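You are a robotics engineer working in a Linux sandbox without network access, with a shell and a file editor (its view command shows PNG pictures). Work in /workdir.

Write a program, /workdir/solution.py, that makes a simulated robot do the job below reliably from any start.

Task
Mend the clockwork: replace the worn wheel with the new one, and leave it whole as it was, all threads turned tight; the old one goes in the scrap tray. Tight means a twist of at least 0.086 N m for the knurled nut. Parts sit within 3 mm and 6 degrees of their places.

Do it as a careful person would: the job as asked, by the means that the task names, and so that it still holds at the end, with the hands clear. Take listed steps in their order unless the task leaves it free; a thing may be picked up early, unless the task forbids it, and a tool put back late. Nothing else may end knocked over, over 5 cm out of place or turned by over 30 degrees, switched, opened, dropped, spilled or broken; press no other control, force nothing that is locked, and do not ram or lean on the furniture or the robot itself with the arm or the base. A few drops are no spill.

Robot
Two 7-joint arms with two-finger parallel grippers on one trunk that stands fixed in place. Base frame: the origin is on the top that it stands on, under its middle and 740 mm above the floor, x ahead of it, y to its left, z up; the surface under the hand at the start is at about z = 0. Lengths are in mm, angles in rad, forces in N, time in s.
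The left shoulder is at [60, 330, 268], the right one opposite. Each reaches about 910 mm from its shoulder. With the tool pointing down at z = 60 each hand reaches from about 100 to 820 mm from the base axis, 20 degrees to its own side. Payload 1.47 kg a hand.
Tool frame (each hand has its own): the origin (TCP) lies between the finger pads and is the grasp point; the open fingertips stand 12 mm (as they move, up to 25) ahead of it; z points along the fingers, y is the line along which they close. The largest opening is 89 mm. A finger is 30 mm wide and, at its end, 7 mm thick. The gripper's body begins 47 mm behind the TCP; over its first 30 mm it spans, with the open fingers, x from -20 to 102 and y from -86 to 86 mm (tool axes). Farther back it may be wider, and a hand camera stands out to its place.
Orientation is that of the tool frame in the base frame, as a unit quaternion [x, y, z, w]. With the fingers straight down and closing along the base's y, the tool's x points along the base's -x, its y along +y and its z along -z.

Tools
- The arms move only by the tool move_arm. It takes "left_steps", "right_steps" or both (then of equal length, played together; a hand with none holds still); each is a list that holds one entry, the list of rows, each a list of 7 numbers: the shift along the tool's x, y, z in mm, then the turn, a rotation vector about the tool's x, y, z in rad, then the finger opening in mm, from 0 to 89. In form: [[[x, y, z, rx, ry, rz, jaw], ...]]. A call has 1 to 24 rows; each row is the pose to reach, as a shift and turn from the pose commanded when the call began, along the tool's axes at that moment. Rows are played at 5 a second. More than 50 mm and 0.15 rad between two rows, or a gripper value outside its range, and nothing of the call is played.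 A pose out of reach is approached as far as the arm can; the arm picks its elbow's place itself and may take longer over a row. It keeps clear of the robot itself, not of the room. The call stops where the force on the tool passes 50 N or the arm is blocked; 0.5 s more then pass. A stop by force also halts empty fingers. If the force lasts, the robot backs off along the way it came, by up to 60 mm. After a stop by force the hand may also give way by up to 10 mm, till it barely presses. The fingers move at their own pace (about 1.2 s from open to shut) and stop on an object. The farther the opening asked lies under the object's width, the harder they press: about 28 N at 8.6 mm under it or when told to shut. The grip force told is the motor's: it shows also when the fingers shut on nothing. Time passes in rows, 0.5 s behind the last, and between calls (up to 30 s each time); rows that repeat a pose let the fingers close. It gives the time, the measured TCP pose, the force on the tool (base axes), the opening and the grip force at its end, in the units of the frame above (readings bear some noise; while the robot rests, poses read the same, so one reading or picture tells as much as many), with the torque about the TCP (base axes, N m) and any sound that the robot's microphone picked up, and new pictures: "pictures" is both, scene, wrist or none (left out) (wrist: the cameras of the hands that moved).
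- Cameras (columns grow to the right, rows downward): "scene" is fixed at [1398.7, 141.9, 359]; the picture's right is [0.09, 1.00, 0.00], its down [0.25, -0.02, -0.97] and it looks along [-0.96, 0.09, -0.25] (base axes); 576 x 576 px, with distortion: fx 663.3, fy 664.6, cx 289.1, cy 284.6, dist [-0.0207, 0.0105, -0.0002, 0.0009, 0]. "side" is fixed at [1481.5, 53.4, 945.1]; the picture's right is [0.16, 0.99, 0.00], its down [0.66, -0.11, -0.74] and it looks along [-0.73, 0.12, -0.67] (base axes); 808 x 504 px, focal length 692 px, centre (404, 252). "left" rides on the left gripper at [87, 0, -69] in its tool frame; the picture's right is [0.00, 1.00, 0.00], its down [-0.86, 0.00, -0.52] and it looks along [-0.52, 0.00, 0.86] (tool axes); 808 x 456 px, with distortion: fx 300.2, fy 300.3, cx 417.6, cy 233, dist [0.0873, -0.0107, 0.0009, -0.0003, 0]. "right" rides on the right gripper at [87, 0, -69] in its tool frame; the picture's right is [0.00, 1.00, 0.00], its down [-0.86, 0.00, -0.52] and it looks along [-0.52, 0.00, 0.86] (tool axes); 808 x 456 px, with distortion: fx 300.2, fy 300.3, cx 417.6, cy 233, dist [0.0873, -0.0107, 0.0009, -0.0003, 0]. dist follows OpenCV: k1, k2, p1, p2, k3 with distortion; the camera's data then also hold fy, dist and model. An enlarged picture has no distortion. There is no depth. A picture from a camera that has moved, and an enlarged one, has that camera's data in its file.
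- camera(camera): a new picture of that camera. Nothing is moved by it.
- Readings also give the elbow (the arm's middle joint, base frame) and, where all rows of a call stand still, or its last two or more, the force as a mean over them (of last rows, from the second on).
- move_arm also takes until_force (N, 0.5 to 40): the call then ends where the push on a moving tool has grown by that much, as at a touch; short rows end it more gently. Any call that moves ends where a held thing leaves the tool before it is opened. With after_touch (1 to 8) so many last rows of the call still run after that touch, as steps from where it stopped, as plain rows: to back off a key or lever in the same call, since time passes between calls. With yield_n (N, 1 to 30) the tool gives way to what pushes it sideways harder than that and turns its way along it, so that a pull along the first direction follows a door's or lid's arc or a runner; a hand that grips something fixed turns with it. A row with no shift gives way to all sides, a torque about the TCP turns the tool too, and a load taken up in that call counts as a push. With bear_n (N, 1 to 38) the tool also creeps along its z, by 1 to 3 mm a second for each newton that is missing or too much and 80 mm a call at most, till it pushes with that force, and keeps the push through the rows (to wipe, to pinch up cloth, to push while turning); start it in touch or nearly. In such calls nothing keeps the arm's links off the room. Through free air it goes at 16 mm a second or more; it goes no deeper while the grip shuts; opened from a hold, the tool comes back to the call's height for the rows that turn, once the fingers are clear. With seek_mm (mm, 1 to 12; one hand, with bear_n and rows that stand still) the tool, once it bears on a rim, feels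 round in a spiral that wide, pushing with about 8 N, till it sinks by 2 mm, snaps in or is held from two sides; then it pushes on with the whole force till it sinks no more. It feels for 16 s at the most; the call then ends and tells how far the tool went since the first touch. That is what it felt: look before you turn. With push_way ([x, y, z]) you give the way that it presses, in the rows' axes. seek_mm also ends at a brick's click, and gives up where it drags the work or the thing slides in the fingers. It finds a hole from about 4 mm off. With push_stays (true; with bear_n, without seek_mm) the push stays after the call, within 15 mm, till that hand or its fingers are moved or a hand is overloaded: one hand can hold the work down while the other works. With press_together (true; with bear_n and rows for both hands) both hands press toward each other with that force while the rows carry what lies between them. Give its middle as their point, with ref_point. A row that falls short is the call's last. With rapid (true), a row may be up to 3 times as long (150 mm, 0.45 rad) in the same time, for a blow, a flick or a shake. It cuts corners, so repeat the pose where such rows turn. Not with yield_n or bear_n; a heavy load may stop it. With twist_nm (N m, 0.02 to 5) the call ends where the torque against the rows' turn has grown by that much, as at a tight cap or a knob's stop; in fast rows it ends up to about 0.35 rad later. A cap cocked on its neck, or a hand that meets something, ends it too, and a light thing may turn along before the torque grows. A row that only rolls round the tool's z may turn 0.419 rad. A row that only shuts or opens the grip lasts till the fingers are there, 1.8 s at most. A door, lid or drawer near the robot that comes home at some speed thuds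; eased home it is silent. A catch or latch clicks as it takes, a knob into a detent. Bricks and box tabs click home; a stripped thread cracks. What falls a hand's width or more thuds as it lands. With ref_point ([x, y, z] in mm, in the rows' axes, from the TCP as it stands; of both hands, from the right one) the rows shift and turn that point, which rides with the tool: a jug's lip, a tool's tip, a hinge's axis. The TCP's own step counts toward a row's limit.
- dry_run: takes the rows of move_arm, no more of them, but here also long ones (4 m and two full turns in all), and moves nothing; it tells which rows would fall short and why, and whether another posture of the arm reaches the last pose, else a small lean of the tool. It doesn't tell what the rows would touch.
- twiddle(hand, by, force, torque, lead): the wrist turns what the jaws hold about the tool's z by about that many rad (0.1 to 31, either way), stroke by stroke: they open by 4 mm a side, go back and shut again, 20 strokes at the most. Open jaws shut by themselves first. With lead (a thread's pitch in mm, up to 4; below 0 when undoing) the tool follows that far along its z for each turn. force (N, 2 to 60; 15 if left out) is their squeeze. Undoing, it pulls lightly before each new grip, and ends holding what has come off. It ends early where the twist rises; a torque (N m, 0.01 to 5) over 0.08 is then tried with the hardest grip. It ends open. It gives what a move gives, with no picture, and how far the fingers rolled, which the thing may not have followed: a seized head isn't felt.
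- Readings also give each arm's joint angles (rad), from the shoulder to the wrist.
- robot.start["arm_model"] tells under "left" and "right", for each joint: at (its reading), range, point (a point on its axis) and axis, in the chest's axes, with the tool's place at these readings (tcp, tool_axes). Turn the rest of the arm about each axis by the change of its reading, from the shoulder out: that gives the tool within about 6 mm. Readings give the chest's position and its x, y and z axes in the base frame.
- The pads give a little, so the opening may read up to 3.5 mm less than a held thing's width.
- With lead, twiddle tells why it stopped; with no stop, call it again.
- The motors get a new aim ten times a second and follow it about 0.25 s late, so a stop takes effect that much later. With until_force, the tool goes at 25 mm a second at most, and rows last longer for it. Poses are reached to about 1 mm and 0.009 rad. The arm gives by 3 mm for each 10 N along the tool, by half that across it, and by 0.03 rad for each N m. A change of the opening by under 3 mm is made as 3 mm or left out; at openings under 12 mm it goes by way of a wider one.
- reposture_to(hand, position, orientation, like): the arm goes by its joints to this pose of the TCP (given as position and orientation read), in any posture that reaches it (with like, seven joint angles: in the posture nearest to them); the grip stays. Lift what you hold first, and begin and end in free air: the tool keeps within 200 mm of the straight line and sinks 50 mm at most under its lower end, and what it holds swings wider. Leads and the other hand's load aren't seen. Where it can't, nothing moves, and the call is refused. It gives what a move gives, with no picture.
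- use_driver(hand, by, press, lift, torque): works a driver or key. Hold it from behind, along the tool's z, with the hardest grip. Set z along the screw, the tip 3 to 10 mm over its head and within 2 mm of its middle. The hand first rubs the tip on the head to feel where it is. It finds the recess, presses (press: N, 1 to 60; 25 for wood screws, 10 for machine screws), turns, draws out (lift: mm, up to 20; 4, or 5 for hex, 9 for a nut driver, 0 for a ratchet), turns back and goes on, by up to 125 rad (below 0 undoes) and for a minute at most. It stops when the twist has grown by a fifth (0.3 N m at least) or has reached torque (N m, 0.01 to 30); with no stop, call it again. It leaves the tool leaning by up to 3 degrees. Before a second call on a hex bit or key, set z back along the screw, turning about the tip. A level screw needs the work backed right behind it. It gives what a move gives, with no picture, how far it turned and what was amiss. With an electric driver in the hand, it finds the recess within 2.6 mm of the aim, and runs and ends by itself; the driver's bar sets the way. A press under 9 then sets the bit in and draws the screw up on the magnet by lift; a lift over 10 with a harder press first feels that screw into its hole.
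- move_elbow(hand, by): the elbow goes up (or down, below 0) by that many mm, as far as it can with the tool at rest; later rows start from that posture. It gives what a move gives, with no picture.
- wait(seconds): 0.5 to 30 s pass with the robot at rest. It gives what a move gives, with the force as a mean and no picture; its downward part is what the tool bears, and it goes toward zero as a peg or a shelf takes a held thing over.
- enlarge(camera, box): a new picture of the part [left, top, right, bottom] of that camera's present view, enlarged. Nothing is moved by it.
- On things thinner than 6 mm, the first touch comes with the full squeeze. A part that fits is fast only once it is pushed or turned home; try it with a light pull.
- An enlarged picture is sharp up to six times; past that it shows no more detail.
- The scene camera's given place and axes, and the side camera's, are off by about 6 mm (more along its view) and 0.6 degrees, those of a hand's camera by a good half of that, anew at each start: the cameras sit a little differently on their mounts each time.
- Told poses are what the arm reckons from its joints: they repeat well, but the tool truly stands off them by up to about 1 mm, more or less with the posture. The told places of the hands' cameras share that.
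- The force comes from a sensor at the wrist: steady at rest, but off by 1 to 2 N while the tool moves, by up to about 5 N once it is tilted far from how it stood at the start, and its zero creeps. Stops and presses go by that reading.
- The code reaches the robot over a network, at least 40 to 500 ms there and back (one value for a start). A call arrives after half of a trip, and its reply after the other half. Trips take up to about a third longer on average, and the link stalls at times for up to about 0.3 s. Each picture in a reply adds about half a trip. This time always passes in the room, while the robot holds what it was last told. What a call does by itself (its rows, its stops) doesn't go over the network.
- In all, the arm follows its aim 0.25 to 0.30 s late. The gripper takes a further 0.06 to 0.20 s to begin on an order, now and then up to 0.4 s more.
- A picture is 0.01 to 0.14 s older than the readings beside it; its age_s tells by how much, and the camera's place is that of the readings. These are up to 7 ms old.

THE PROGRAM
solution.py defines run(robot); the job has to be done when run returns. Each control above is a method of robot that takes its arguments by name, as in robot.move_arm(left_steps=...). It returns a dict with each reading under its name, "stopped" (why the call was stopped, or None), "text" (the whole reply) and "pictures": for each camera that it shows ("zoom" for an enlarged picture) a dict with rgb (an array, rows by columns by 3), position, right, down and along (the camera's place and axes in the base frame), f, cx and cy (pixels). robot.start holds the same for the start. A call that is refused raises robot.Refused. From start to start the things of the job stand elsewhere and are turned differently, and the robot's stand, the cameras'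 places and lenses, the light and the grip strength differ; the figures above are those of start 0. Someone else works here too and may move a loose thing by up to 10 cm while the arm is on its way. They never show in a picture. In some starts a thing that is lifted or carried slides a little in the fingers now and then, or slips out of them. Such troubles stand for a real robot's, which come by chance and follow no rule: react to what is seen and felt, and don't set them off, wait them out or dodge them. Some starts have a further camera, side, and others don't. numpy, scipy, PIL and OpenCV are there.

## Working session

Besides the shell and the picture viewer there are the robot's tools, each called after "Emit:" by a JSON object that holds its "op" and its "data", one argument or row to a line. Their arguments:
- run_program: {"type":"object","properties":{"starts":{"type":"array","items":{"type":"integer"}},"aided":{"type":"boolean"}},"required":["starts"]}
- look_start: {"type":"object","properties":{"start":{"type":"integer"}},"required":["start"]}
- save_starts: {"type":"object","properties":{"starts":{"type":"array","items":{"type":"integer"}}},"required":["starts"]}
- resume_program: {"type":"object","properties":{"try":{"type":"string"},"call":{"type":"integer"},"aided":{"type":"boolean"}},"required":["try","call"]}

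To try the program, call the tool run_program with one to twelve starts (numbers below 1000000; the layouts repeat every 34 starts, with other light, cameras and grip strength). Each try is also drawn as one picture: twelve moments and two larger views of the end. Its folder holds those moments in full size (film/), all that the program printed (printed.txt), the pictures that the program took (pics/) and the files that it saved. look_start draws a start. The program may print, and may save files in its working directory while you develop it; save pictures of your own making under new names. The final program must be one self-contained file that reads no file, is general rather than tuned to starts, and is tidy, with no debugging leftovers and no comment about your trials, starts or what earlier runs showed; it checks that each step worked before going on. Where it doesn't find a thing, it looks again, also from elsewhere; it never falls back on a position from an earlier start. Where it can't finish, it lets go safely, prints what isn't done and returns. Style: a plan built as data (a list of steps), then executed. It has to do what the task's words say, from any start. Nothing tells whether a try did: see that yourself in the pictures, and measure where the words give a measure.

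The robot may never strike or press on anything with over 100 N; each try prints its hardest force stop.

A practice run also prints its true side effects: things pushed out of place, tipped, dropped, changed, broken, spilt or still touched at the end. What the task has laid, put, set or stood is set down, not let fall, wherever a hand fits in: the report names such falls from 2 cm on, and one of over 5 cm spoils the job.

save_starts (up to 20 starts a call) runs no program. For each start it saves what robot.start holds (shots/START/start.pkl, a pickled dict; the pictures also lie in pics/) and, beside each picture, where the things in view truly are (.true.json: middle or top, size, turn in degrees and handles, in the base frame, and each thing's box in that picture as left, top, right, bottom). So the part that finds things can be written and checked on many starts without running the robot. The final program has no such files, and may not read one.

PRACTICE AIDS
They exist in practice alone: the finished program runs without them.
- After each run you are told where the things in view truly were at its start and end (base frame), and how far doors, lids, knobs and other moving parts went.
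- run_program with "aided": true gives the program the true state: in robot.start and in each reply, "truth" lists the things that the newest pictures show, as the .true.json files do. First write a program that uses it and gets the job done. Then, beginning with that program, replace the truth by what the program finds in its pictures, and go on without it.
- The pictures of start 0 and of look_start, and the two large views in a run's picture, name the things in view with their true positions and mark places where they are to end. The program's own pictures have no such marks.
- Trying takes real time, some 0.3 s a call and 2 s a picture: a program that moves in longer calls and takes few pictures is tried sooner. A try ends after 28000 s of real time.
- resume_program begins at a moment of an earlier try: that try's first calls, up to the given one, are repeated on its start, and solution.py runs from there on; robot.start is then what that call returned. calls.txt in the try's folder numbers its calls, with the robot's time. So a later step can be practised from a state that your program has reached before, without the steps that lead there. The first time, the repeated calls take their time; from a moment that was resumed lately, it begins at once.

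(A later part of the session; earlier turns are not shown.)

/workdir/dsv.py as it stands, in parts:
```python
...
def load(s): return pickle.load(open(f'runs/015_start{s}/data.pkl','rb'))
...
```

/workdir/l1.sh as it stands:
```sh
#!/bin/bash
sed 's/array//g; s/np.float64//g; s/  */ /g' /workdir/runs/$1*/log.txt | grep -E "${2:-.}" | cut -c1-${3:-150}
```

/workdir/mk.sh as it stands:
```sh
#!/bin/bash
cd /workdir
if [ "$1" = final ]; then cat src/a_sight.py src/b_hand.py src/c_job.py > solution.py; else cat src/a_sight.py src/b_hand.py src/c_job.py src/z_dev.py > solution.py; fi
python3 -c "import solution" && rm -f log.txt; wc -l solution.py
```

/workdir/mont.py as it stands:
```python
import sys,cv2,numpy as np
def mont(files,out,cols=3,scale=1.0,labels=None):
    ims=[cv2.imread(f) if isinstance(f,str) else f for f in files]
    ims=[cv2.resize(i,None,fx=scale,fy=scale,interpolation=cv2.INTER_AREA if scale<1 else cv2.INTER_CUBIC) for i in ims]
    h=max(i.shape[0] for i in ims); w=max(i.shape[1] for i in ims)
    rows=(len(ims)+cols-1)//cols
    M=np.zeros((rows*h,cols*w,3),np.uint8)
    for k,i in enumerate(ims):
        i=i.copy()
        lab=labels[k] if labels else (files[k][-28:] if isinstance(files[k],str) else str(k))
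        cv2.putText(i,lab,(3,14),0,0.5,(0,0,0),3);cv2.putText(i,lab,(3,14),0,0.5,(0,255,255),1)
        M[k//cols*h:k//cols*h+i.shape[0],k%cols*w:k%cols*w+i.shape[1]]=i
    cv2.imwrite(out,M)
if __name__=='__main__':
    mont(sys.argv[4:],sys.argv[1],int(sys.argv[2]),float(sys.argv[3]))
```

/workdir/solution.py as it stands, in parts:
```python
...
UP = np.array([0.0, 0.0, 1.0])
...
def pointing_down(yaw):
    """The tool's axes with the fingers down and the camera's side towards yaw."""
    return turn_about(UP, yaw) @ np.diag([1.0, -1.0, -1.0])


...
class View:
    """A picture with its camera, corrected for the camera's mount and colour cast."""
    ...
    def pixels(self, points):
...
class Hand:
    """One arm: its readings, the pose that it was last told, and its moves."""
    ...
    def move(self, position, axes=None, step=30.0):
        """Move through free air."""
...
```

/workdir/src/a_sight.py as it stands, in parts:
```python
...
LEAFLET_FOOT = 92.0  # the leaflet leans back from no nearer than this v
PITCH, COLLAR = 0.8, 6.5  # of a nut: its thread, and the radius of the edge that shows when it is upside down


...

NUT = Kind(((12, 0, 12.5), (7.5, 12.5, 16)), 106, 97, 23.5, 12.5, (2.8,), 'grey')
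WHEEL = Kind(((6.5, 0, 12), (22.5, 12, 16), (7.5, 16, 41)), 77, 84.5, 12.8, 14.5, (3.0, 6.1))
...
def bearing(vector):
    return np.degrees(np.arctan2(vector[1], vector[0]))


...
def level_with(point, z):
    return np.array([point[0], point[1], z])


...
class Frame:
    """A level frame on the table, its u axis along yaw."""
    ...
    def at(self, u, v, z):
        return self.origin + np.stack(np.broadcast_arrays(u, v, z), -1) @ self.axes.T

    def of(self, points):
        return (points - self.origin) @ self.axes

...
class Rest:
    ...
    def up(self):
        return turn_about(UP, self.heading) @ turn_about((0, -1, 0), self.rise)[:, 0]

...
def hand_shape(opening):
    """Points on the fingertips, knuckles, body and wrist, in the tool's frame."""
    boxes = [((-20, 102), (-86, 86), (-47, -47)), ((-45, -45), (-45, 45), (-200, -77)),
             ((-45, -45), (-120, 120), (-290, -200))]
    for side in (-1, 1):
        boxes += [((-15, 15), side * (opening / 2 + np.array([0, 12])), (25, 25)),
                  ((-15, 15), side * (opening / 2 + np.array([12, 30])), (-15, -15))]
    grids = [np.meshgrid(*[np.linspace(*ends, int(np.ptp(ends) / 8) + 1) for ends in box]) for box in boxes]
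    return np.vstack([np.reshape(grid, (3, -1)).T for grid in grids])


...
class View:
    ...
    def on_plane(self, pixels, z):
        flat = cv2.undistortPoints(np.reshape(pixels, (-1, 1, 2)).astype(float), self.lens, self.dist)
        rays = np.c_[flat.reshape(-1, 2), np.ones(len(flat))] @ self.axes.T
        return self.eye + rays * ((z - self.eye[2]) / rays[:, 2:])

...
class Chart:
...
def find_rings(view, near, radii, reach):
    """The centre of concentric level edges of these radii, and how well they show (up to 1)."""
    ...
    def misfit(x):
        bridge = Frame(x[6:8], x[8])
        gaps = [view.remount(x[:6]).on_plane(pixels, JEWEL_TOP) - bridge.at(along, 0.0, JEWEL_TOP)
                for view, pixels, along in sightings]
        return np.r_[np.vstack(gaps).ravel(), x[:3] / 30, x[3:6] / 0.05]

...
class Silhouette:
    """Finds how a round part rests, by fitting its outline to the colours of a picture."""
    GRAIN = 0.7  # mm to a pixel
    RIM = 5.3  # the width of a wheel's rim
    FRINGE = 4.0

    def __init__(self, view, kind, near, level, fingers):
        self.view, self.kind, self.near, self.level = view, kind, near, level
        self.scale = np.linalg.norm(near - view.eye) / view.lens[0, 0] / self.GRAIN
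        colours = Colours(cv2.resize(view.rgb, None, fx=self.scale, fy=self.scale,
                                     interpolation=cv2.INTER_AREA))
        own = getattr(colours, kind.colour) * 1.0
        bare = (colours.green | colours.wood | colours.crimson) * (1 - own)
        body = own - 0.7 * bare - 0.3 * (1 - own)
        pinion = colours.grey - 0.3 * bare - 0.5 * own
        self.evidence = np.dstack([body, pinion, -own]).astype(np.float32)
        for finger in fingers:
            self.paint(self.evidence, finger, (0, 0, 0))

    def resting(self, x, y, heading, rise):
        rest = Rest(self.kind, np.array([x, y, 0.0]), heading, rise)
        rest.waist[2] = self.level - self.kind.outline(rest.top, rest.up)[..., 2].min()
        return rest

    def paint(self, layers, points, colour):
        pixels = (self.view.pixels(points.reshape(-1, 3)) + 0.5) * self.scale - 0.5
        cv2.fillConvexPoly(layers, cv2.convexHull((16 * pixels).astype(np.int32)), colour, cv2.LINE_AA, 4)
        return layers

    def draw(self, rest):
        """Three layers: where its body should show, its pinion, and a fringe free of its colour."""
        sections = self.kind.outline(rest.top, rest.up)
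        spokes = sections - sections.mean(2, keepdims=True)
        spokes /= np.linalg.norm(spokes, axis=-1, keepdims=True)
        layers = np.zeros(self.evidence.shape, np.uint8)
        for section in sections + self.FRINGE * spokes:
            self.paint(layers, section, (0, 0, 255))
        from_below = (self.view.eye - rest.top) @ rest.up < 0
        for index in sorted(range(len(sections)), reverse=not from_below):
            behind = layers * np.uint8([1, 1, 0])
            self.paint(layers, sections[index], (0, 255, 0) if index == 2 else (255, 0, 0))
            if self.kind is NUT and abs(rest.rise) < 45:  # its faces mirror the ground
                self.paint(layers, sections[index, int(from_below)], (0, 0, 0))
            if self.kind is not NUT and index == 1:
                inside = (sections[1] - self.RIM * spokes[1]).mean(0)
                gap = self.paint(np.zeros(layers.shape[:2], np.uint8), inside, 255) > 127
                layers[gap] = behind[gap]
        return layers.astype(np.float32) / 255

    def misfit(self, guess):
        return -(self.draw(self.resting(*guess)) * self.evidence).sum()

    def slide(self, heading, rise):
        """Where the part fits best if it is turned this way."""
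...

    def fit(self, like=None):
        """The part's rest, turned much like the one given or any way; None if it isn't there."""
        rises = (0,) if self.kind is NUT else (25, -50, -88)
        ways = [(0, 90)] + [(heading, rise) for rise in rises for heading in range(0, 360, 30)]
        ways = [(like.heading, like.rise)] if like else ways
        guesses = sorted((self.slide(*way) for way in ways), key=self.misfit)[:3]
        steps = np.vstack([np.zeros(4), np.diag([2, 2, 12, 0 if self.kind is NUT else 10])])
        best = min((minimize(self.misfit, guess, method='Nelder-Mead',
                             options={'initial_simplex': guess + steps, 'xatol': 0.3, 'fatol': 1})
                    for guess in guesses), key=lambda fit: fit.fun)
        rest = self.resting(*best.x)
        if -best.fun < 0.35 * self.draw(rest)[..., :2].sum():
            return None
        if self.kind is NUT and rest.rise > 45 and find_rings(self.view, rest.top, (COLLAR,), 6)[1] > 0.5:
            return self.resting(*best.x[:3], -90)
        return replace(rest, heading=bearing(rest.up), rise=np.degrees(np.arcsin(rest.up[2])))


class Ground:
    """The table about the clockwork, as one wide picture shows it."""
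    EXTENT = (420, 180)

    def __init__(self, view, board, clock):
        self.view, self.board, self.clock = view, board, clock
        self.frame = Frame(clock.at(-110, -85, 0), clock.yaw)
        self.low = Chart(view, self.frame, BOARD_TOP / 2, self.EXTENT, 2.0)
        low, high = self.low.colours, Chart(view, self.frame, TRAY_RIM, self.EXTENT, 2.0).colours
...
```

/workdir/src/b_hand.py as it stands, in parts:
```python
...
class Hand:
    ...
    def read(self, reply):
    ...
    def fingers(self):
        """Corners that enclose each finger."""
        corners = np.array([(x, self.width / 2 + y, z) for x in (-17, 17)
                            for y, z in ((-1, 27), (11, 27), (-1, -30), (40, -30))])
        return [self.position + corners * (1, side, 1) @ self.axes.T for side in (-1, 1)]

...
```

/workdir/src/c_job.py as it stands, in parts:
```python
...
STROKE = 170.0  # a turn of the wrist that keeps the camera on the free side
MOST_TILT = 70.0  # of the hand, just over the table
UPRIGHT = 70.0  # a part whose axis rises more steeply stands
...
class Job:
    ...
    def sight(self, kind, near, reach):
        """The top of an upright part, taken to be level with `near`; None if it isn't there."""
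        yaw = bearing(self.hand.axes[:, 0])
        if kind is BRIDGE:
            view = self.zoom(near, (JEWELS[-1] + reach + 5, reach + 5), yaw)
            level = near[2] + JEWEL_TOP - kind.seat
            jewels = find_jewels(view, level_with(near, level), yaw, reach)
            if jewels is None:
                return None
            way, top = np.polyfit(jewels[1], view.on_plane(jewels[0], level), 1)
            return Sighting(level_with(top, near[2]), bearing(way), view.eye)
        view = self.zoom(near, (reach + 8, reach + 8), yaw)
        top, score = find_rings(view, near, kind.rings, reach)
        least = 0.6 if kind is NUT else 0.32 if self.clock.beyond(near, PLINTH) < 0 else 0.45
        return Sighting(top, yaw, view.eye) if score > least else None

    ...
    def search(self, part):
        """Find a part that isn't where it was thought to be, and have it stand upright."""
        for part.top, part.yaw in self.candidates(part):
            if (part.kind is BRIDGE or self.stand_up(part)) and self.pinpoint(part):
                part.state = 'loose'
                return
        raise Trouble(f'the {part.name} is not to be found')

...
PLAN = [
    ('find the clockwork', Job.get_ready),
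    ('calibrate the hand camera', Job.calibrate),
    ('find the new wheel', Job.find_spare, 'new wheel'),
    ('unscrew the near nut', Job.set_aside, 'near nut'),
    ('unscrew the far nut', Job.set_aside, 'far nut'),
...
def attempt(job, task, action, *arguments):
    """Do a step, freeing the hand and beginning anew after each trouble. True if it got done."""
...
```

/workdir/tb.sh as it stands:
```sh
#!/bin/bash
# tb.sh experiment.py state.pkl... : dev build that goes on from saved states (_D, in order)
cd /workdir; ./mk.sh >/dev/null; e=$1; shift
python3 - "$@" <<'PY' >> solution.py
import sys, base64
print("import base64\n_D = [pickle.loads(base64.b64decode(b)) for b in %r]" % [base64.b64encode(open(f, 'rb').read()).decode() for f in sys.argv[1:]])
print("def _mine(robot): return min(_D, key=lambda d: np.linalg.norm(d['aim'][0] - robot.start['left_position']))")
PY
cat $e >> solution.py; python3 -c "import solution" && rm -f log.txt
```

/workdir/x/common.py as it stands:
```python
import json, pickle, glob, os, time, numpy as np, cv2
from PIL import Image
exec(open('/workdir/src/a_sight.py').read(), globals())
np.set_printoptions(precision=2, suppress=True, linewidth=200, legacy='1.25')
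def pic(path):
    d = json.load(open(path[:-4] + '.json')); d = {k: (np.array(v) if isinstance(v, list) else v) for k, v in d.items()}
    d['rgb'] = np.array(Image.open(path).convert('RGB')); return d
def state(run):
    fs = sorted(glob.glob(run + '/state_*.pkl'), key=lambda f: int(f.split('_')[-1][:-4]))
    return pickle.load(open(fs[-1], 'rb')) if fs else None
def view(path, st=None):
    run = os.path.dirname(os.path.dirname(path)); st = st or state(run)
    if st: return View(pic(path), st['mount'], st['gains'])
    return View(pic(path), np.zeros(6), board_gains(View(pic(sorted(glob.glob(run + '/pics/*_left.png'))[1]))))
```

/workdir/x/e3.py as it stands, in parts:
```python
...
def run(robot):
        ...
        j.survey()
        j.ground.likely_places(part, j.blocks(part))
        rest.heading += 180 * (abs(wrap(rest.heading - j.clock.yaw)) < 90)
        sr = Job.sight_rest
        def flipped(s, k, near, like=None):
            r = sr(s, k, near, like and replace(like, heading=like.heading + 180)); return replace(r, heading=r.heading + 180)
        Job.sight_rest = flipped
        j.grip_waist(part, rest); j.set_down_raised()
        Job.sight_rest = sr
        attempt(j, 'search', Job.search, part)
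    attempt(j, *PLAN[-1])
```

```bash
cd /workdir; ./l1.sh 025 . 170 | tail -12; ls runs/025_start207/film; python3 mont.py /tmp/m1.png 2 0.9 runs/025_start207/pics/{448,459}_zoom.png runs/025_start207/film/1[01]*.png
```

```text
 392 661.6 handiest 0 of 2 [-380.48 -129.06 29. ]
 395 667.0 rest (([-372.47, -131.55, 12. ]), -1, 0)
 397 671.0 feel to 29.0 False p [ 285.8 -118.2 28.5] e [ 0.19 0.29 -0.5 ] F [-0.9 0.3 -0.3] Tz -0.01 w 44.4
 398 671.0 rest (([-372.21, -131.42, 12. ]), -1, 0)
 400 673.8 jaw 14 p [ 286. -118.3 28.8] e [ 0.33 -0.12 -0.2 ] F [-0.7 0.4 -0.2] Tz -0.02 w 23.2 gf 23.9
 401 675.4 WAIST [-2.63 0.3 16.8 ] [ 1. -0. 0.] 23.2
 401 675.4 handiest 41 of 103 [-320. -169. 25.81]
 406 686.5 feel to 37.8 False p [364.4 -93.9 37.7] e [ 0.41 0.14 -0.11] F [-1.3 -0.9 -1. ] Tz 0.04 w 23.2
 407 688.3 feel to 20.8 True p [364.2 -94.3 35. ] e [ 0.21 -0.26 0. ] F [-2.2 -0.2 1.2] Tz 0.14 w 23.2
 408 688.3 rings 0.65
 408 688.3 sight (([-326.18, -170.05, 26.66]), ([-2.65, -0.64, 0. ]), -134.9)
 408 688.3 shift far nut [ 0.93 -0.64 2.48]
00_610s.png
01_610s.png
02_644s.png
03_644s.png
04_644s.png
05_644s.png
06_679s.png
07_679s.png
08_679s.png
09_679s.png
10_691s.png
11_691s.png
```

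View /tmp/m1.png

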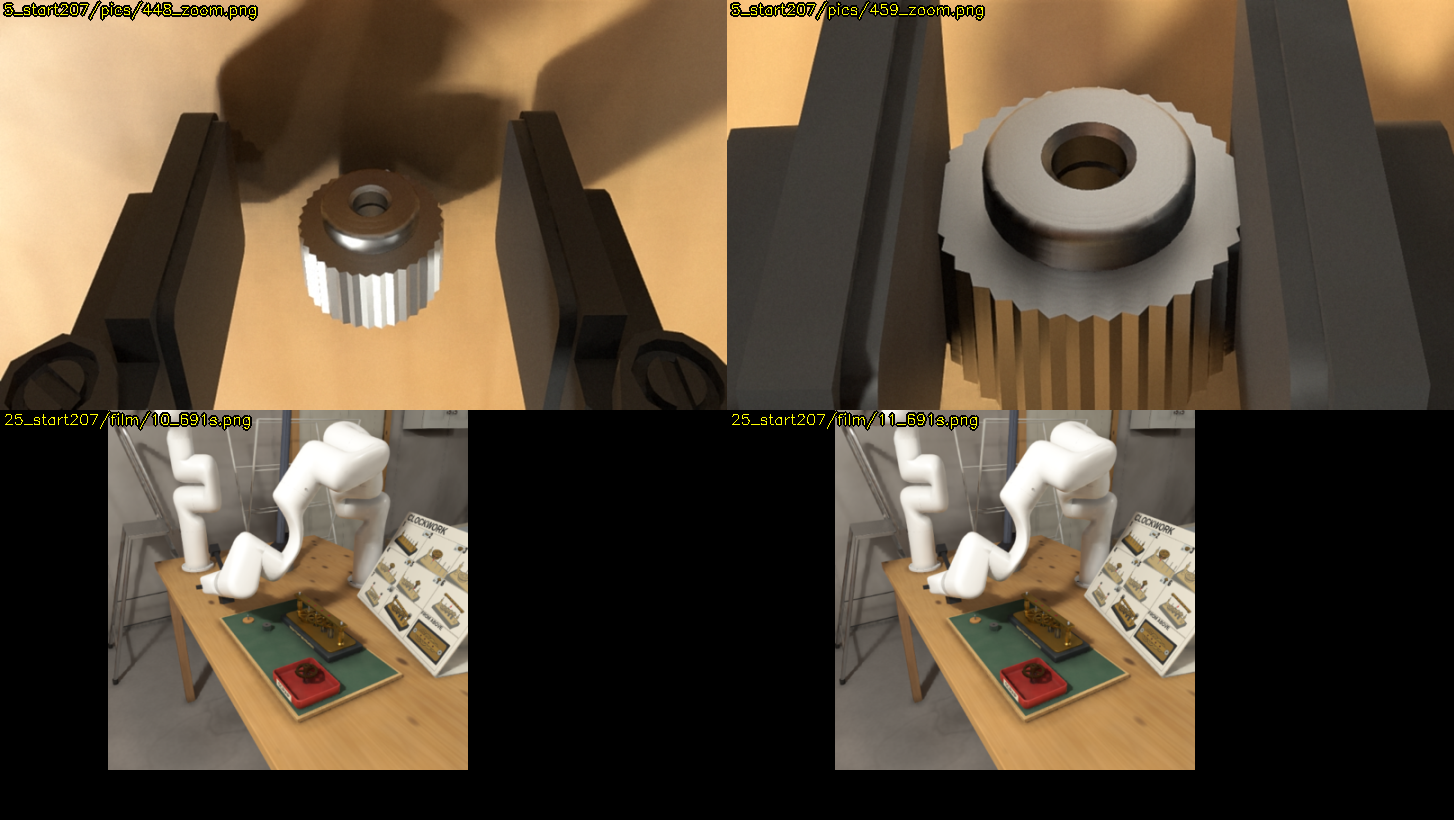

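```bash
cd /workdir && ./mk.sh >/dev/null && cat >> solution.py <<'EOF'
def run(robot):
    h = Hand(robot, 'left'); h.jaw = 13.5
    v = View(robot.camera(camera='scene')['pictures']['scene'])
    c = v.pixels(h.position - 100 * h.axes[:, 2]); robot.enlarge(camera='scene', box=[c[0] - 70, c[1] - 70, c[0] + 70, c[1] + 70])
    h.move(h.aim + 150 * UP)
    h.move(h.aim, pointing_down(-90))
    h.move(np.array([600., 0, 250]), pointing_down(-100))
    c = v.pixels(h.position - 100 * h.axes[:, 2]); robot.enlarge(camera='scene', box=[c[0] - 120, c[1] - 120, c[0] + 120, c[1] + 120])
    print(h.position.tolist(), h.axes.tolist())
EOF
```

```text
(no output)
```

Emit:
{"op": "resume_program", "data": {
  "try": "025_start207",
  "call": 407
}}

```text
start 207: the program ran to its end; ended at 697 s after 6 calls; force stops 0; side effects: clock nut is still touched; picture: runs/026_start207/film.png
truly, at the start (base frame, mm): barrel wheel middle [431.0, 212.0, 50.0], turned 45.0 degrees; six spoke wheel middle [457.0, 238.0, 53.0], turned 45.0 degrees; escape wheel middle [501.0, 282.0, 60.0], turned 45.0 degrees; new wheel middle [372.0, 58.0, 33.0], turned -149.0 degrees; movement bridge middle [463.0, 244.0, 85.0], turned 45.0 degrees; knurled nut middle [398.0, 179.0, 98.0], turned 45.0 degrees; knurled nut middle [528.0, 309.0, 98.0], turned 45.0 degrees; worn wheel middle [480.0, 261.0, 57.0], turned 45.0 degrees; scrap tray top [661.0, 258.0, 16.0], turned 45.0 degrees; clock leaflet middle [323.0, 499.0, 133.0], turned 29.0 degrees; clockwork middle [463.0, 244.0, 55.0], turned 45.0 degrees; green project board middle [506.0, 202.0, 16.0], turned 45.0 degrees; scrap tray middle [661.0, 258.0, 23.0], turned 45.0 degrees
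truly, at the end (base frame, mm): barrel wheel middle [431.0, 212.0, 50.0], turned 45.0 degrees; six spoke wheel middle [457.0, 238.0, 53.0], turned 45.0 degrees; escape wheel middle [501.0, 282.0, 60.0], turned 49.0 degrees; new wheel middle [480.0, 261.0, 57.0], turned -150.0 degrees; movement bridge middle [463.0, 243.0, 85.0], turned 45.0 degrees; knurled nut middle [471.0, 108.0, 20.0], turned 96.0 degrees; knurled nut middle [602.0, 8.0, 231.0], turned -10.0 degrees; worn wheel middle [653.0, 258.0, 37.0], turned 0.0 degrees; scrap tray top [661.0, 258.0, 16.0], turned 45.0 degrees; green project board middle [506.0, 201.0, 16.0], turned 45.0 degrees; scrap tray middle [661.0, 258.0, 23.0], turned 45.0 degrees; clockwork middle [463.0, 244.0, 55.0], turned 45.0 degrees
[600.8, 1.5, 248.4] [[-0.17048843269925018, -0.9853576192981015, -0.0020140523653614986], [-0.9853336186740853, 0.17049843295925693, -0.006924180028680744], [0.00716618632084434, 0.0008040209045435177, -0.9999739993239822]]
```

```bash
cd /workdir; cat runs/026_start207/printed.txt; f=$(ls runs/026_start207/pics/*zoom.png | tail -2); echo $f; python3 mont.py /tmp/m1.png 2 1.2 $f
```

```text
[600.8, 1.5, 248.4] [[-0.17048843269925018, -0.9853576192981015, -0.0020140523653614986], [-0.9853336186740853, 0.17049843295925693, -0.006924180028680744], [0.00716618632084434, 0.0008040209045435177, -0.9999739993239822]]
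runs/026_start207/pics/461_zoom.png runs/026_start207/pics/465_zoom.png
```

View /tmp/m1.png

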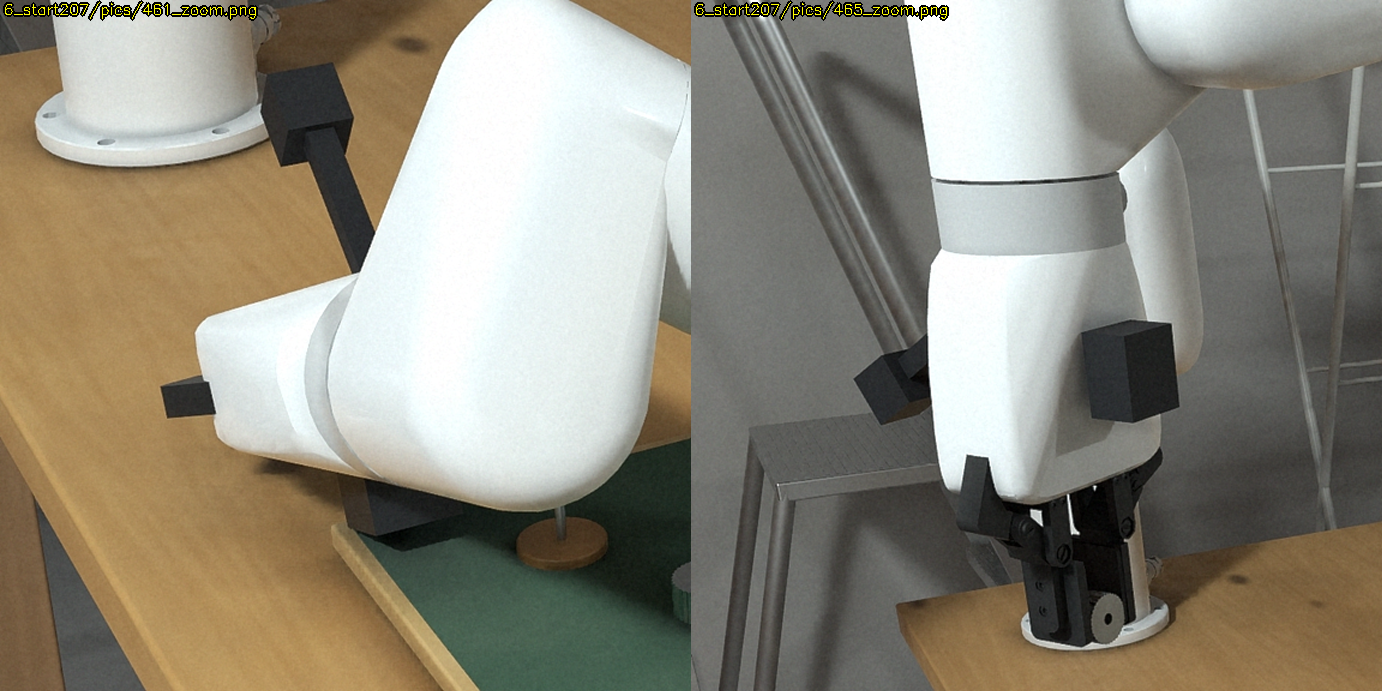

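```bash
cd /workdir && cat > x/t16.py <<'EOF'
exec(open('/workdir/x/common.py').read())
v = View(pic('runs/026_start207/pics/465_zoom.png'))
P = np.array([600.8, 1.5, 248.4]); A = np.array([[-0.17048843269925018, -0.9853576192981015, -0.0020140523653614986], [-0.9853336186740853, 0.17049843295925693, -0.006924180028680744], [0.00716618632084434, 0.0008040209045435177, -0.9999739993239822]])
px = lambda x, y: np.array([(x - 691) / 1.2, y / 1.2])
def res(q):
    xo, z0, z1, y, ox, oy = q
    pts = [((xo, -y, z0), (1130, 421)), ((xo, -y, z1), (1127, 339)), ((xo, y, z0), (1179, 411)), ((xo, y, z1), (1172, 323)), ((-15, 0, 17), (1108, 618))]
    return np.concatenate([v.pixels(P + A @ np.array(p)) + (ox, oy) - px(*s) for p, s in pts])
for y0 in (15, -15):
    f = least_squares(res, [-60, -100, -140, y0, 0, 0]); print(f.x, f.fun)
EOF
python3 x/t16.py
```

```text
[ -53.79  -81.48 -117.12   15.67   12.07   11.08] [ 2.4   1.93 -2.1  -1.51 -0.1  -2.23 -0.16  1.79 -0.04  0.02]
[ -53.79  -81.48 -117.12   15.67   12.07   11.08] [ 2.4   1.93 -2.1  -1.51 -0.1  -2.23 -0.16  1.79 -0.04  0.02]
```

```bash
cd /workdir && python3 - <<'EOF'
def rep(a,b,cnt=1):
    global s
    assert s.count(a)>=1, a
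    s=s.replace(a,b,cnt)
p='src/a_sight.py'; s=open(p).read()
i=s.index("    boxes = [((-20, 102)"); j=s.index("    for side in (-1, 1):")
s=s[:i]+"""    boxes = [((-20, 102), (-86, 86), (-47, -47)), ((-55, -35), (-16, 16), (-117, -80)),
             ((-40, -40), (-45, 45), (-200, -77)), ((-45, -45), (-120, 120), (-290, -200))]
"""+s[j:]
open(p,'w').write(s)
p='src/c_job.py'; s=open(p).read()
rep("MOST_TILT = 70.0","MOST_TILT = 67.0")
rep("PLINTH) < 0 else 0.45","PLINTH) < 0 else 0.42")
open(p,'w').write(s)
EOF
./tb.sh x/e3.py runs/020_start205/state_8.pkl runs/020_start207/state_11.pkl
```

```text
(no output)
```

Emit:
{"op": "resume_program", "data": {
  "try": "020_start207",
  "call": 364
}}

```text
start 207: the program ran to its end; ended at 861 s after 154 calls; force stops 0; side effects: none; picture: runs/027_start207/film.png
truly, at the start (base frame, mm): barrel wheel middle [431.0, 212.0, 50.0], turned 45.0 degrees; six spoke wheel middle [457.0, 238.0, 53.0], turned 45.0 degrees; escape wheel middle [501.0, 282.0, 60.0], turned 45.0 degrees; new wheel middle [372.0, 58.0, 33.0], turned -149.0 degrees; movement bridge middle [463.0, 244.0, 85.0], turned 45.0 degrees; knurled nut middle [398.0, 179.0, 98.0], turned 45.0 degrees; knurled nut middle [528.0, 309.0, 98.0], turned 45.0 degrees; worn wheel middle [480.0, 261.0, 57.0], turned 45.0 degrees; scrap tray top [661.0, 258.0, 16.0], turned 45.0 degrees; clock leaflet middle [323.0, 499.0, 133.0], turned 29.0 degrees; clockwork middle [463.0, 244.0, 55.0], turned 45.0 degrees; green project board middle [506.0, 202.0, 16.0], turned 45.0 degrees; scrap tray middle [661.0, 258.0, 23.0], turned 45.0 degrees
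truly, at the end (base frame, mm): barrel wheel middle [431.0, 212.0, 50.0], turned 45.0 degrees; six spoke wheel middle [457.0, 238.0, 53.0], turned 45.0 degrees; escape wheel middle [501.0, 282.0, 60.0], turned 49.0 degrees; new wheel middle [480.0, 261.0, 57.0], turned -150.0 degrees; movement bridge middle [463.0, 243.0, 85.0], turned 45.0 degrees; knurled nut middle [471.0, 108.0, 20.0], turned 96.0 degrees; knurled nut middle [274.0, -77.0, 8.0], turned -173.0 degrees; worn wheel middle [653.0, 258.0, 37.0], turned 0.0 degrees; scrap tray top [661.0, 258.0, 16.0], turned 45.0 degrees; clockwork middle [463.0, 244.0, 55.0], turned 45.0 degrees; green project board middle [506.0, 201.0, 16.0], turned 45.0 degrees; scrap tray middle [661.0, 258.0, 23.0], turned 45.0 degrees; clock leaflet middle [323.0, 499.0, 133.0], turned 29.0 degrees
search: the fingers missed the far nut
search: the fingers missed the far nut
search: the fingers missed the far nut
search: the fingers missed the far nut
search: the fingers missed the far nut
```

```bash
cd /workdir; ./l1.sh 027 'rest|TROUBLE|STOP|WAIST|RAISED|handiest|ELBOW|rings|places|lower|pinp' 170; ls runs/027_start207/pics | grep png | tail -22 | tr '\n' ' '
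```

```text
 366 613.9 handiest 0 of 8 [ 68.25 -101.2 40.5 ]
 368 618.0 rings 0.93
 370 619.7 rings 0.92
 370 619.7 pinpoint far nut True [582.91 220.63 28. ]
 374 624.7 rings 0.95
 380 639.3 ELBOW [-0.093, 0.56, 0.801, 2.105, 0.929, 1.073, -2.351] [0.328, 0.436, 0.328, 2.084, 1.119, 1.257, -2.45] [-0.5 0. -0.3] 
 383 646.8 lower far nut [-380. -130. 0.] p [ 300.5 -102.1 23.4] e [0.14 0.01 0. ] F [-1.3 -0.9 -0.2] Tz 0.05 w 23.2
 389 656.4 rest (([-372.17, -128.98, 12. ]), -4, 0)
 392 661.2 places far nut [([-374.84, -132.28]), ([-479. , 91.77])]
 392 661.2 handiest 0 of 2 [-381.15 -128.35 29. ]
 395 666.8 rest (([-372.79, -130.62, 12. ]), 0, 0)
 398 670.8 rest (([-372.84, -130.66, 12. ]), -1, 0)
 401 675.3 WAIST [-2.65 0.31 16.79] [1. 0. 0.] 23.2
 401 675.3 handiest 31 of 103 [-386. -61. 26.66]
 407 689.9 lower far nut [-386. -61. 0.] p [240.6 -65.1 25.6] e [ 0.35 -0.42 0. ] F [-1.2 -0.8 0. ] Tz 0.03 w 23.2
 409 692.7 RAISED [0.473, 0.532, 0.11, 2.253, 1.197, 1.22, -2.756]
 412 698.0 places far nut [([-379.52, -65.14])]
 414 702.1 rest (([-386.41, -63.88, 12. ]), 81, 0)
 414 702.1 handiest 1 of 2 [-387.81 -72.77 29. ]
 417 705.4 rest (([-387.4 , -66.31, 12. ]), 75, 0)
 420 709.4 rest (([-388.76, -70.04, 12. ]), 74, 0)
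 423 713.8 WAIST [-15.14 -0.36 17.02] [-1. -0. 0.] 22.8
 423 713.8 handiest 0 of 104 [-350. -127. 29.02]
 428 727.2 lower far nut [-350. -127. 0.] p [309. -90.4 28.6] e [ 0.58 -0.46 0. ] F [-0.9 0.5 0. ] Tz -0.01 w 22.4
 430 730.3 RAISED [0.689, 0.328, 0.353, 2.162, -0.173, 0.677, 1.944]
 433 734.9 rest (([-364.41, -130. , 12. ]), 82, 0)
 433 734.9 handiest 1 of 2 [-365.61 -138.92 29. ]
 436 738.0 rest (([-365.33, -133.07, 12. ]), 78, 0)
 439 742.1 rest (([-366.39, -136.63, 12. ]), 76, 0)
 442 746.6 WAIST [-15.72 0.33 16.96] [-1. -0. 0.] 22.0
 442 746.6 handiest 0 of 104 [-350. -127. 28.96]
 447 760.2 lower far nut [-350. -127. 0.] p [309.2 -89.3 29. ] e [ 0.8 -0.23 0. ] F [-0.5 0.3 -0.2] Tz 0.0 w 22.0
 449 763.2 RAISED [0.721, 0.321, 0.318, 2.169, -0.159, 0.67, 1.93]
 452 767.9 rest (([-362.62, -129.16, 12. ]), 97, 0)
 452 767.9 handiest 1 of 2 [-361.6 -138.1 29. ]
 455 771.0 rest (([-362.76, -132.53, 12. ]), 92, 0)
 458 775.0 rest (([-362.65, -137.04, 12. ]), 91, 0)
 460 778.1 TROUBLE Trouble('the fingers missed the far nut') p [ 309.4 -115.8 28.9] e [-0.03 -0.37 -0.1 ] F [-0.6 0.2 -0.3] Tz -0.01 w 13.2
 464 783.9 places far nut [([-356.99, -122.71])]
 466 787.8 rest (([-363.06, -123.18, 12. ]), 91, 0)
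 466 787.8 handiest 1 of 2 [-362.93 -132.18 29. ]
 469 790.9 rest (([-363.18, -126.02, 12. ]), 86, 0)
 472 795.0 rest (([-363.97, -130.08, 12. ]), 85, 0)
 474 797.8 TROUBLE Trouble('the fingers missed the far nut') p [ 303.1 -112.3 28.6] e [ 0.19 -0.23 -0.4 ] F [-0.6 0.7 -0.2] Tz 0.0 w 13.2
 478 803.7 places far nut [([-356.21, -116.31])]
 480 807.7 rest (([-362.68, -116.24, 12. ]), 82, 0)
 480 807.7 handiest 1 of 2 [-363.86 -125.16 29. ]
 483 810.8 rest (([-363.04, -119.15, 12. ]), 84, 0)
 486 814.8 rest (([-363.59, -123.68, 12. ]), 83, 0)
 488 817.6 TROUBLE Trouble('the fingers missed the far nut') p [ 298.6 -107.9 28.6] e [ 0.19 -0.43 -0.4 ] F [-0.5 0.4 -0.1] Tz -0.01 w 13.2
 492 823.4 places far nut [([-355.57, -110.29])]
 494 827.2 rest (([-362.08, -109.96, 12. ]), 86, 0)
 494 827.2 handiest 1 of 2 [-362.76 -118.94 29. ]
 497 830.3 rest (([-362.5 , -112.82, 12. ]), 81, 0)
 500 834.3 rest (([-363.24, -116.8 , 12. ]), 80, 0)
 502 837.1 TROUBLE Trouble('the fingers missed the far nut') p [ 293.7 -102.8 29.3] e [ 0.33 -0.13 0.3 ] F [-0.4 0.7 -0.2] Tz -0.01 w 13.2
 506 843.0 places far nut [([-354.12, -103.34])]
 508 847.0 rest (([-360.31, -103.41, 12. ]), 90, 0)
 508 847.0 handiest 1 of 2 [-360.31 -112.41 29. ]
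 511 850.1 rest (([-360.56, -106.2 , 12. ]), 88, 0)
 514 854.1 rest (([-361.04, -110.4 , 12. ]), 88, 0)
485_zoom.png 488_zoom.png 491_zoom.png 505_zoom.png 508_zoom.png 511_zoom.png 517_left.png 519_zoom.png 522_zoom.png 526_zoom.png 532_left.png 534_zoom.png 537_zoom.png 540_zoom.png 546_left.png 548_zoom.png 551_zoom.png 554_zoom.png 561_left.png 563_zoom.png 566_zoom.png 569_zoom.png 
```

```bash
cd /workdir && python3 mont.py /tmp/m1.png 2 0.8 runs/027_start207/pics/{485,491,563,569}_zoom.png
```

```text
(no output)
```

View /tmp/m1.png

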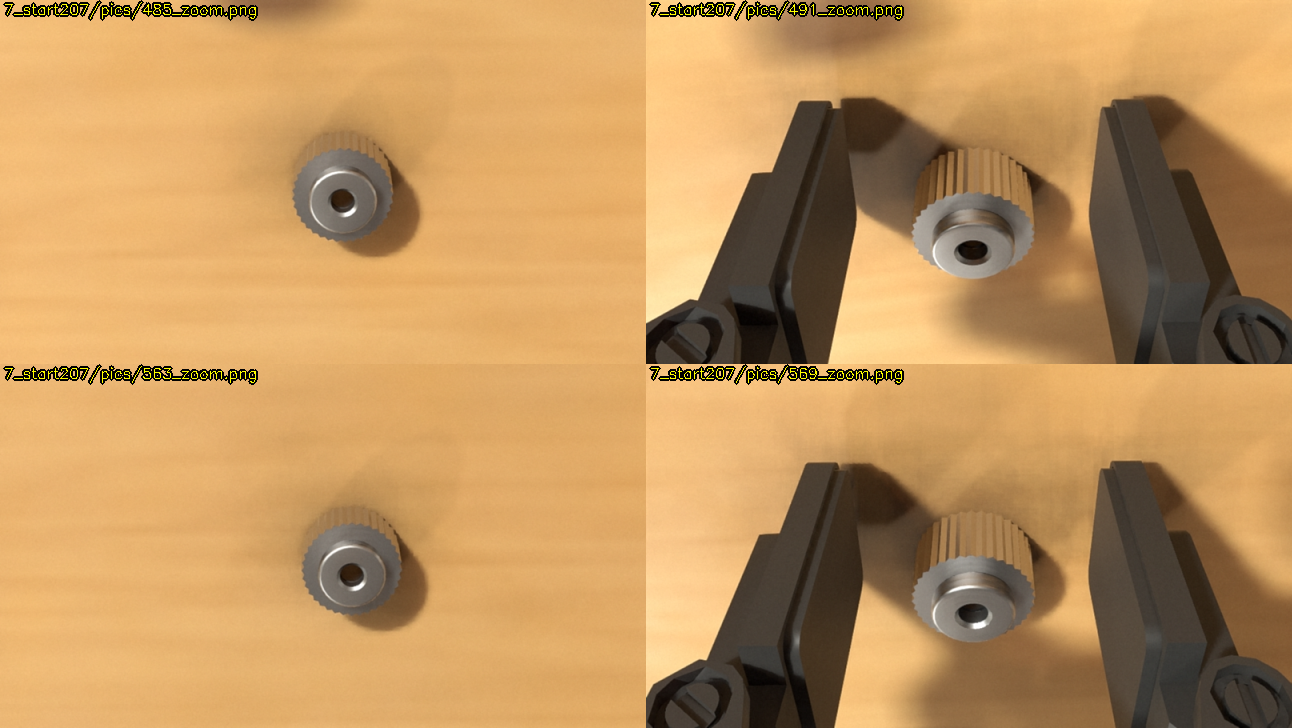

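```bash
cd /workdir && python3 - <<'EOF'
def rep(a,b,cnt=1):
    global s
    assert s.count(a)>=1, a
    s=s.replace(a,b,cnt)
p='src/a_sight.py'; s=open(p).read()
i=s.index("            behind = layers * np.uint8"); j=s.index("        return layers.astype(np.float32) / 255")
s=s[:i]+"""            section, behind = sections[index], layers * np.uint8([1, 1, 0])
            if self.kind is NUT:  # what stands upright on it only mirrors the ground
                side, face = (self.BODY, self.BLANK) if abs(rest.rise) < 45 else (self.BLANK, self.BODY)
                self.paint(layers, section, side)
                self.paint(layers, section[int(from_below)], face)
                continue
            self.paint(layers, section, self.PINION if index == 2 else self.BODY)
            if index == 1:
                inside = (section - self.RIM * spokes[1]).mean(0)
                gap = self.paint(np.zeros(layers.shape[:2], np.uint8), inside, 255) > 127
                layers[gap] = behind[gap]
"""+s[j:]
rep("""    FRINGE = 4.0
""","""    BLANK, BODY, PINION, FRINGE = (0, 0, 0), (255, 0, 0), (0, 255, 0), (0, 0, 255)
""")
rep("sections + self.FRINGE * spokes:\n            self.paint(layers, section, (0, 0, 255))","sections + 4 * spokes:\n            self.paint(layers, section, self.FRINGE)")
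rep("finger, (0, 0, 0))","finger, self.BLANK)")
open(p,'w').write(s)
EOF
cat > x/t15.py <<'EOF'
exec(open('/workdir/x/common.py').read()); exec(open('/workdir/src/b_hand.py').read())
import types
st = pickle.load(open('runs/020_start207/state_11.pkl', 'rb')); clock = Frame(*st['clock'])
def test(f, st, at, level, w=45):
    clock = Frame(*st['clock']); v = view(f, st)
    yaw = bearing(v.picture['position'] - clock.at(*at, 0)); yaw = clock.yaw + 90 * round((yaw - clock.yaw) / 90)
    ax = pointing_down(yaw); tcp = v.picture['position'] - ax @ (87, 0, -69)
    s = Silhouette(v, NUT, clock.at(*at, level + 16.), level, Hand.fingers(types.SimpleNamespace(position=tcp, axes=ax, width=w))); r = s.fit()
    top = s.resting(*s.slide(0, 90)).top
    print(f[5:], r and (clock.of(r.waist), round(r.heading - clock.yaw), round(r.rise), 'q %.2f' % ((s.draw(r) * s.evidence).sum() / s.draw(r)[..., :2].sum())),
          'lying', min(round(s.misfit(s.slide(h + clock.yaw, 0))) for h in range(0, 360, 30)), 'up', round(s.misfit(s.slide(0, 90))), 'rings', ['%.2f' % find_rings(v, top, (r,), 6)[1] for r in (2.8, 6.2, 6.5, 6.8, 7.1)])
for n in (437, 442, 447): test('runs/023_start207/pics/%d_zoom.png' % n, st, (-374, -130), 0)
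test('runs/027_start207/pics/485_zoom.png', st, (-380, -65), 0); test('runs/027_start207/pics/563_zoom.png', st, (-354, -103), 0)
test('runs/027_start207/pics/491_zoom.png', st, (-387, -66), 0); test('runs/027_start207/pics/566_zoom.png', st, (-360, -106), 0)
for n in (417, 419): test('runs/025_start207/pics/%d_zoom.png' % n, st, (68, -101), 12, 34)
EOF
python3 x/t15.py
```

```text
023_start207/pics/437_zoom.png (array([-373.46, -129.3 ,   12.  ]), -4, 0, 'q 0.64') lying -459 up -303 rings ['0.29', '0.26', '0.31', '0.36', '0.36']
023_start207/pics/442_zoom.png (array([-374.41, -131.11,   12.  ]), 0, 0, 'q 0.78') lying -495 up -437 rings ['0.43', '0.28', '0.33', '0.36', '0.34']
023_start207/pics/447_zoom.png (array([-373.9 , -131.64,   12.  ]), 1, 0, 'q 0.61') lying -330 up -72 rings ['0.29', '0.24', '0.25', '0.27', '0.31']
027_start207/pics/485_zoom.png (array([-269.79, -118.82,   12.  ]), -175, 0, 'q nan') lying 51 up 1172 rings ['0.01', '0.01', '0.01', '0.01', '0.01']
027_start207/pics/563_zoom.png (array([-359.74, -102.3 ,    9.75]), -47, 90, 'q 0.58') lying -427 up -536 rings ['0.90', '0.35', '0.35', '0.38', '0.46']
027_start207/pics/491_zoom.png (array([-402.39,  -93.4 ,   12.  ]), -176, 0, 'q 0.65') lying -777 up 0 rings ['0.00', '0.08', '0.10', '0.11', '0.11']
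027_start207/pics/566_zoom.png (array([-359.9 , -102.81,    9.75]), -51, 90, 'q 0.60') lying -373 up -470 rings ['0.88', '0.36', '0.33', '0.35', '0.44']
025_start207/pics/417_zoom.png (array([  68.56, -100.97,   21.75]), -45, 90, 'q 0.75') lying -500 up -685 rings ['0.94', '0.13', '0.18', '0.19', '0.22']
025_start207/pics/419_zoom.png (array([  68.34, -100.88,   21.75]), -47, 90, 'q 0.75') lying -462 up -615 rings ['0.92', '0.15', '0.17', '0.14', '0.20']/workdir/x/t15.py:10: RuntimeWarning: invalid value encountered in scalar divide
  print(f[5:], r and (clock.of(r.waist), round(r.heading - clock.yaw), round(r.rise), 'q %.2f' % ((s.draw(r) * s.evidence).sum() / s.draw(r)[..., :2].sum())),
```

```bash
cd /workdir && cat > x/t17.py <<'EOF'
exec(open('/workdir/x/common.py').read())
st = pickle.load(open('runs/020_start207/state_11.pkl', 'rb')); clock = Frame(*st['clock'])
def test(f, level):
    v = view(f, st); near = v.on_plane(np.array([[404, 228.]]), level + 16.)[0]
    top, sc = find_rings(v, near, (2.8,), 20)
    print(f[5:], '%.2f' % sc, ['%.2f' % find_rings(v, top, (r,), 0.1)[1] for r in (6.2, 6.5, 6.8, 7.1, 7.3, 7.5, 7.7, 8.0)], 'shape', find_rings(v, top, (7.4,), 0.1)[0] - top)
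for n in (485, 488, 491, 505, 519, 534, 548, 563, 566, 569): test('runs/027_start207/pics/%d_zoom.png' % n, 0)
for n in (417, 419, 423): test('runs/025_start207/pics/%d_zoom.png' % n, 12)
for n in (437, 442, 447): test('runs/023_start207/pics/%d_zoom.png' % n, 0)
EOF
python3 x/t17.py
```

```text
027_start207/pics/485_zoom.png 0.90 ['0.27', '0.29', '0.36', '0.45', '0.51', '0.58', '0.62', '0.68'] shape [-0.66  0.16 -0.  ]
027_start207/pics/488_zoom.png 0.90 ['0.27', '0.29', '0.34', '0.40', '0.43', '0.47', '0.48', '0.55'] shape [-0.39  0.54  0.  ]
027_start207/pics/491_zoom.png 0.92 ['0.25', '0.25', '0.30', '0.37', '0.48', '0.57', '0.60', '0.54'] shape [-0.47  0.75  0.  ]
027_start207/pics/505_zoom.png 0.90 ['0.27', '0.30', '0.37', '0.46', '0.52', '0.58', '0.63', '0.68'] shape [-0.66  0.16  0.  ]
027_start207/pics/519_zoom.png 0.90 ['0.28', '0.31', '0.37', '0.48', '0.54', '0.60', '0.64', '0.70'] shape [-0.69  0.19  0.  ]
027_start207/pics/534_zoom.png 0.90 ['0.28', '0.31', '0.37', '0.47', '0.53', '0.57', '0.60', '0.65'] shape [-0.52  0.11 -0.  ]
027_start207/pics/548_zoom.png 0.91 ['0.28', '0.31', '0.37', '0.48', '0.54', '0.57', '0.59', '0.63'] shape [-0.51  0.09 -0.  ]
027_start207/pics/563_zoom.png 0.91 ['0.28', '0.31', '0.37', '0.46', '0.52', '0.57', '0.62', '0.68'] shape [-0.65  0.2   0.  ]
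027_start207/pics/566_zoom.png 0.89 ['0.28', '0.30', '0.35', '0.44', '0.49', '0.48', '0.52', '0.54'] shape [-0.47  0.35  0.  ]
027_start207/pics/569_zoom.png 0.86 ['0.26', '0.24', '0.27', '0.31', '0.39', '0.50', '0.54', '0.55'] shape [-0.58  0.68  0.  ]
025_start207/pics/417_zoom.png 0.93 ['0.11', '0.10', '0.10', '0.09', '0.09', '0.08', '0.09', '0.09'] shape [-2.02  4.38 -0.  ]
025_start207/pics/419_zoom.png 0.92 ['0.11', '0.10', '0.10', '0.09', '0.08', '0.08', '0.09', '0.09'] shape [-3.38 -3.39 -0.  ]
025_start207/pics/423_zoom.png 0.95 ['0.12', '0.12', '0.11', '0.11', '0.10', '0.10', '0.10', '0.10'] shape [-4.53 -1.24 -0.  ]
023_start207/pics/437_zoom.png 0.29 ['0.17', '0.16', '0.16', '0.16', '0.16', '0.15', '0.16', '0.15'] shape [ 0.5  -6.41  0.  ]
023_start207/pics/442_zoom.png 0.41 ['0.24', '0.25', '0.28', '0.27', '0.28', '0.29', '0.31', '0.30'] shape [-4.66 -0.63 -0.  ]
023_start207/pics/447_zoom.png 0.29 ['0.12', '0.11', '0.10', '0.10', '0.09', '0.09', '0.10', '0.11'] shape [-4.88 -4.96 -0.  ]
```

```bash
cd /workdir && python3 - <<'EOF'
def rep(a,b,cnt=1):
    global s
    assert s.count(a)>=1, a
    s=s.replace(a,b,cnt)
p='src/a_sight.py'; s=open(p).read()
rep("PITCH, COLLAR = 0.8, 6.5  # of a nut: its thread, and the radius of the edge that shows when it is upside down\n","PITCH, COLLAR = 0.8, 8.0  # a nut's thread, and the radius of the collar that it stands on\n")
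rep("(7.5, 12.5, 16))","(COLLAR, 12.5, 16))")
i=s.index("            section, behind = sections[index]"); j=s.index("                inside = (section")
s=s[:i]+"""            section, behind = sections[index], layers * np.uint8([1, 1, 0])
            self.paint(layers, section, self.PINION if index == 2 else self.BODY)
            if self.kind is NUT:  # a lying nut's faces only mirror the ground
                self.paint(layers, section[int(from_below)], self.BLANK)
            elif index == 1:
"""+s[j:]
i=s.index("    def fit(self, like"); j=s.index("class Ground")
s=s[:i]+'''    def standing_nut(self):
        """The rest of a nut whose hole faces up; None if there is none."""
        near = level_with(self.near, self.level + NUT.height)
        top, score = find_rings(self.view, near, NUT.rings, 20)
        if score < 0.7:
            return None
        upside_down = find_rings(self.view, top, (COLLAR,), 1)[1] > 0.35
        return self.resting(*top[:2], 0, -90 if upside_down else 90)

    def fit(self, like=None):
        """The part's rest, turned much like the one given or any way; None if it isn't there."""
        if self.kind is NUT and not (like and like.rise == 0):
            standing = self.standing_nut()
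            if standing:
                return standing
        rises = (0,) if self.kind is NUT else (85, 25, -50, -85)
        ways = [(heading, rise) for rise in rises for heading in range(0, 360, 30 if abs(rise) < 80 else 360)]
        ways = [(like.heading, like.rise)] if like else ways
        guesses = sorted((self.slide(*way) for way in ways), key=self.misfit)[:3]
        steps = np.vstack([np.zeros(4), np.diag([2, 2, 12, 0 if self.kind is NUT else 10])])
        best = min((minimize(self.misfit, guess, method='Nelder-Mead',
                             options={'initial_simplex': guess + steps, 'xatol': 0.3, 'fatol': 1})
                    for guess in guesses), key=lambda fit: fit.fun)
        rest = self.resting(*best.x)
        if -best.fun <= 0.35 * self.draw(rest)[..., :2].sum():
            return None
        return replace(rest, heading=bearing(rest.up), rise=np.degrees(np.arcsin(rest.up[2])))


'''+s[j:]
open(p,'w').write(s)
EOF
cat >> x/e3.py <<'EOF'
EOF
sed -i 's/^        attempt(j, .search., Job.search, part)\n    attempt/XX/' x/e3.py
python3 - <<'EOF'
s=open('/workdir/x/e3.py').read()
s=s.replace("""        Job.sight_rest = sr
        attempt(j, 'search', Job.search, part)
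""","""        Job.sight_rest = sr
        attempt(j, 'search', Job.search, part)
        attempt(j, *PLAN[-3])
""")
open('/workdir/x/e3.py','w').write(s)
EOF
./tb.sh x/e3.py runs/020_start205/state_8.pkl runs/020_start207/state_11.pkl
```

```text
(no output)
```

Emit:
{"op": "resume_program", "data": {
  "try": "020_start207",
  "call": 364
}}

```text
start 207: the program ran to its end; ended at 913 s after 151 calls; force stops 0; side effects: none; picture: runs/028_start207/film.png
truly, at the start (base frame, mm): barrel wheel middle [431.0, 212.0, 50.0], turned 45.0 degrees; six spoke wheel middle [457.0, 238.0, 53.0], turned 45.0 degrees; escape wheel middle [501.0, 282.0, 60.0], turned 45.0 degrees; new wheel middle [372.0, 58.0, 33.0], turned -149.0 degrees; movement bridge middle [463.0, 244.0, 85.0], turned 45.0 degrees; knurled nut middle [398.0, 179.0, 98.0], turned 45.0 degrees; knurled nut middle [528.0, 309.0, 98.0], turned 45.0 degrees; worn wheel middle [480.0, 261.0, 57.0], turned 45.0 degrees; scrap tray top [661.0, 258.0, 16.0], turned 45.0 degrees; clock leaflet middle [323.0, 499.0, 133.0], turned 29.0 degrees; clockwork middle [463.0, 244.0, 55.0], turned 45.0 degrees; green project board middle [506.0, 202.0, 16.0], turned 45.0 degrees; scrap tray middle [661.0, 258.0, 23.0], turned 45.0 degrees
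truly, at the end (base frame, mm): barrel wheel middle [431.0, 212.0, 50.0], turned 45.0 degrees; six spoke wheel middle [456.0, 238.0, 53.0], turned 45.0 degrees; escape wheel middle [500.0, 283.0, 60.0], turned 49.0 degrees; new wheel middle [479.0, 261.0, 57.0], turned -149.0 degrees; movement bridge middle [462.0, 244.0, 85.0], turned 46.0 degrees; knurled nut middle [471.0, 108.0, 20.0], turned 96.0 degrees; knurled nut middle [527.0, 310.0, 98.0], turned 30.0 degrees; worn wheel middle [653.0, 258.0, 37.0], turned 0.0 degrees; scrap tray top [661.0, 258.0, 16.0], turned 45.0 degrees; clockwork middle [463.0, 244.0, 55.0], turned 45.0 degrees; green project board middle [506.0, 201.0, 16.0], turned 45.0 degrees; scrap tray middle [661.0, 258.0, 23.0], turned 45.0 degrees; clock leaflet middle [323.0, 499.0, 133.0], turned 29.0 degrees
```

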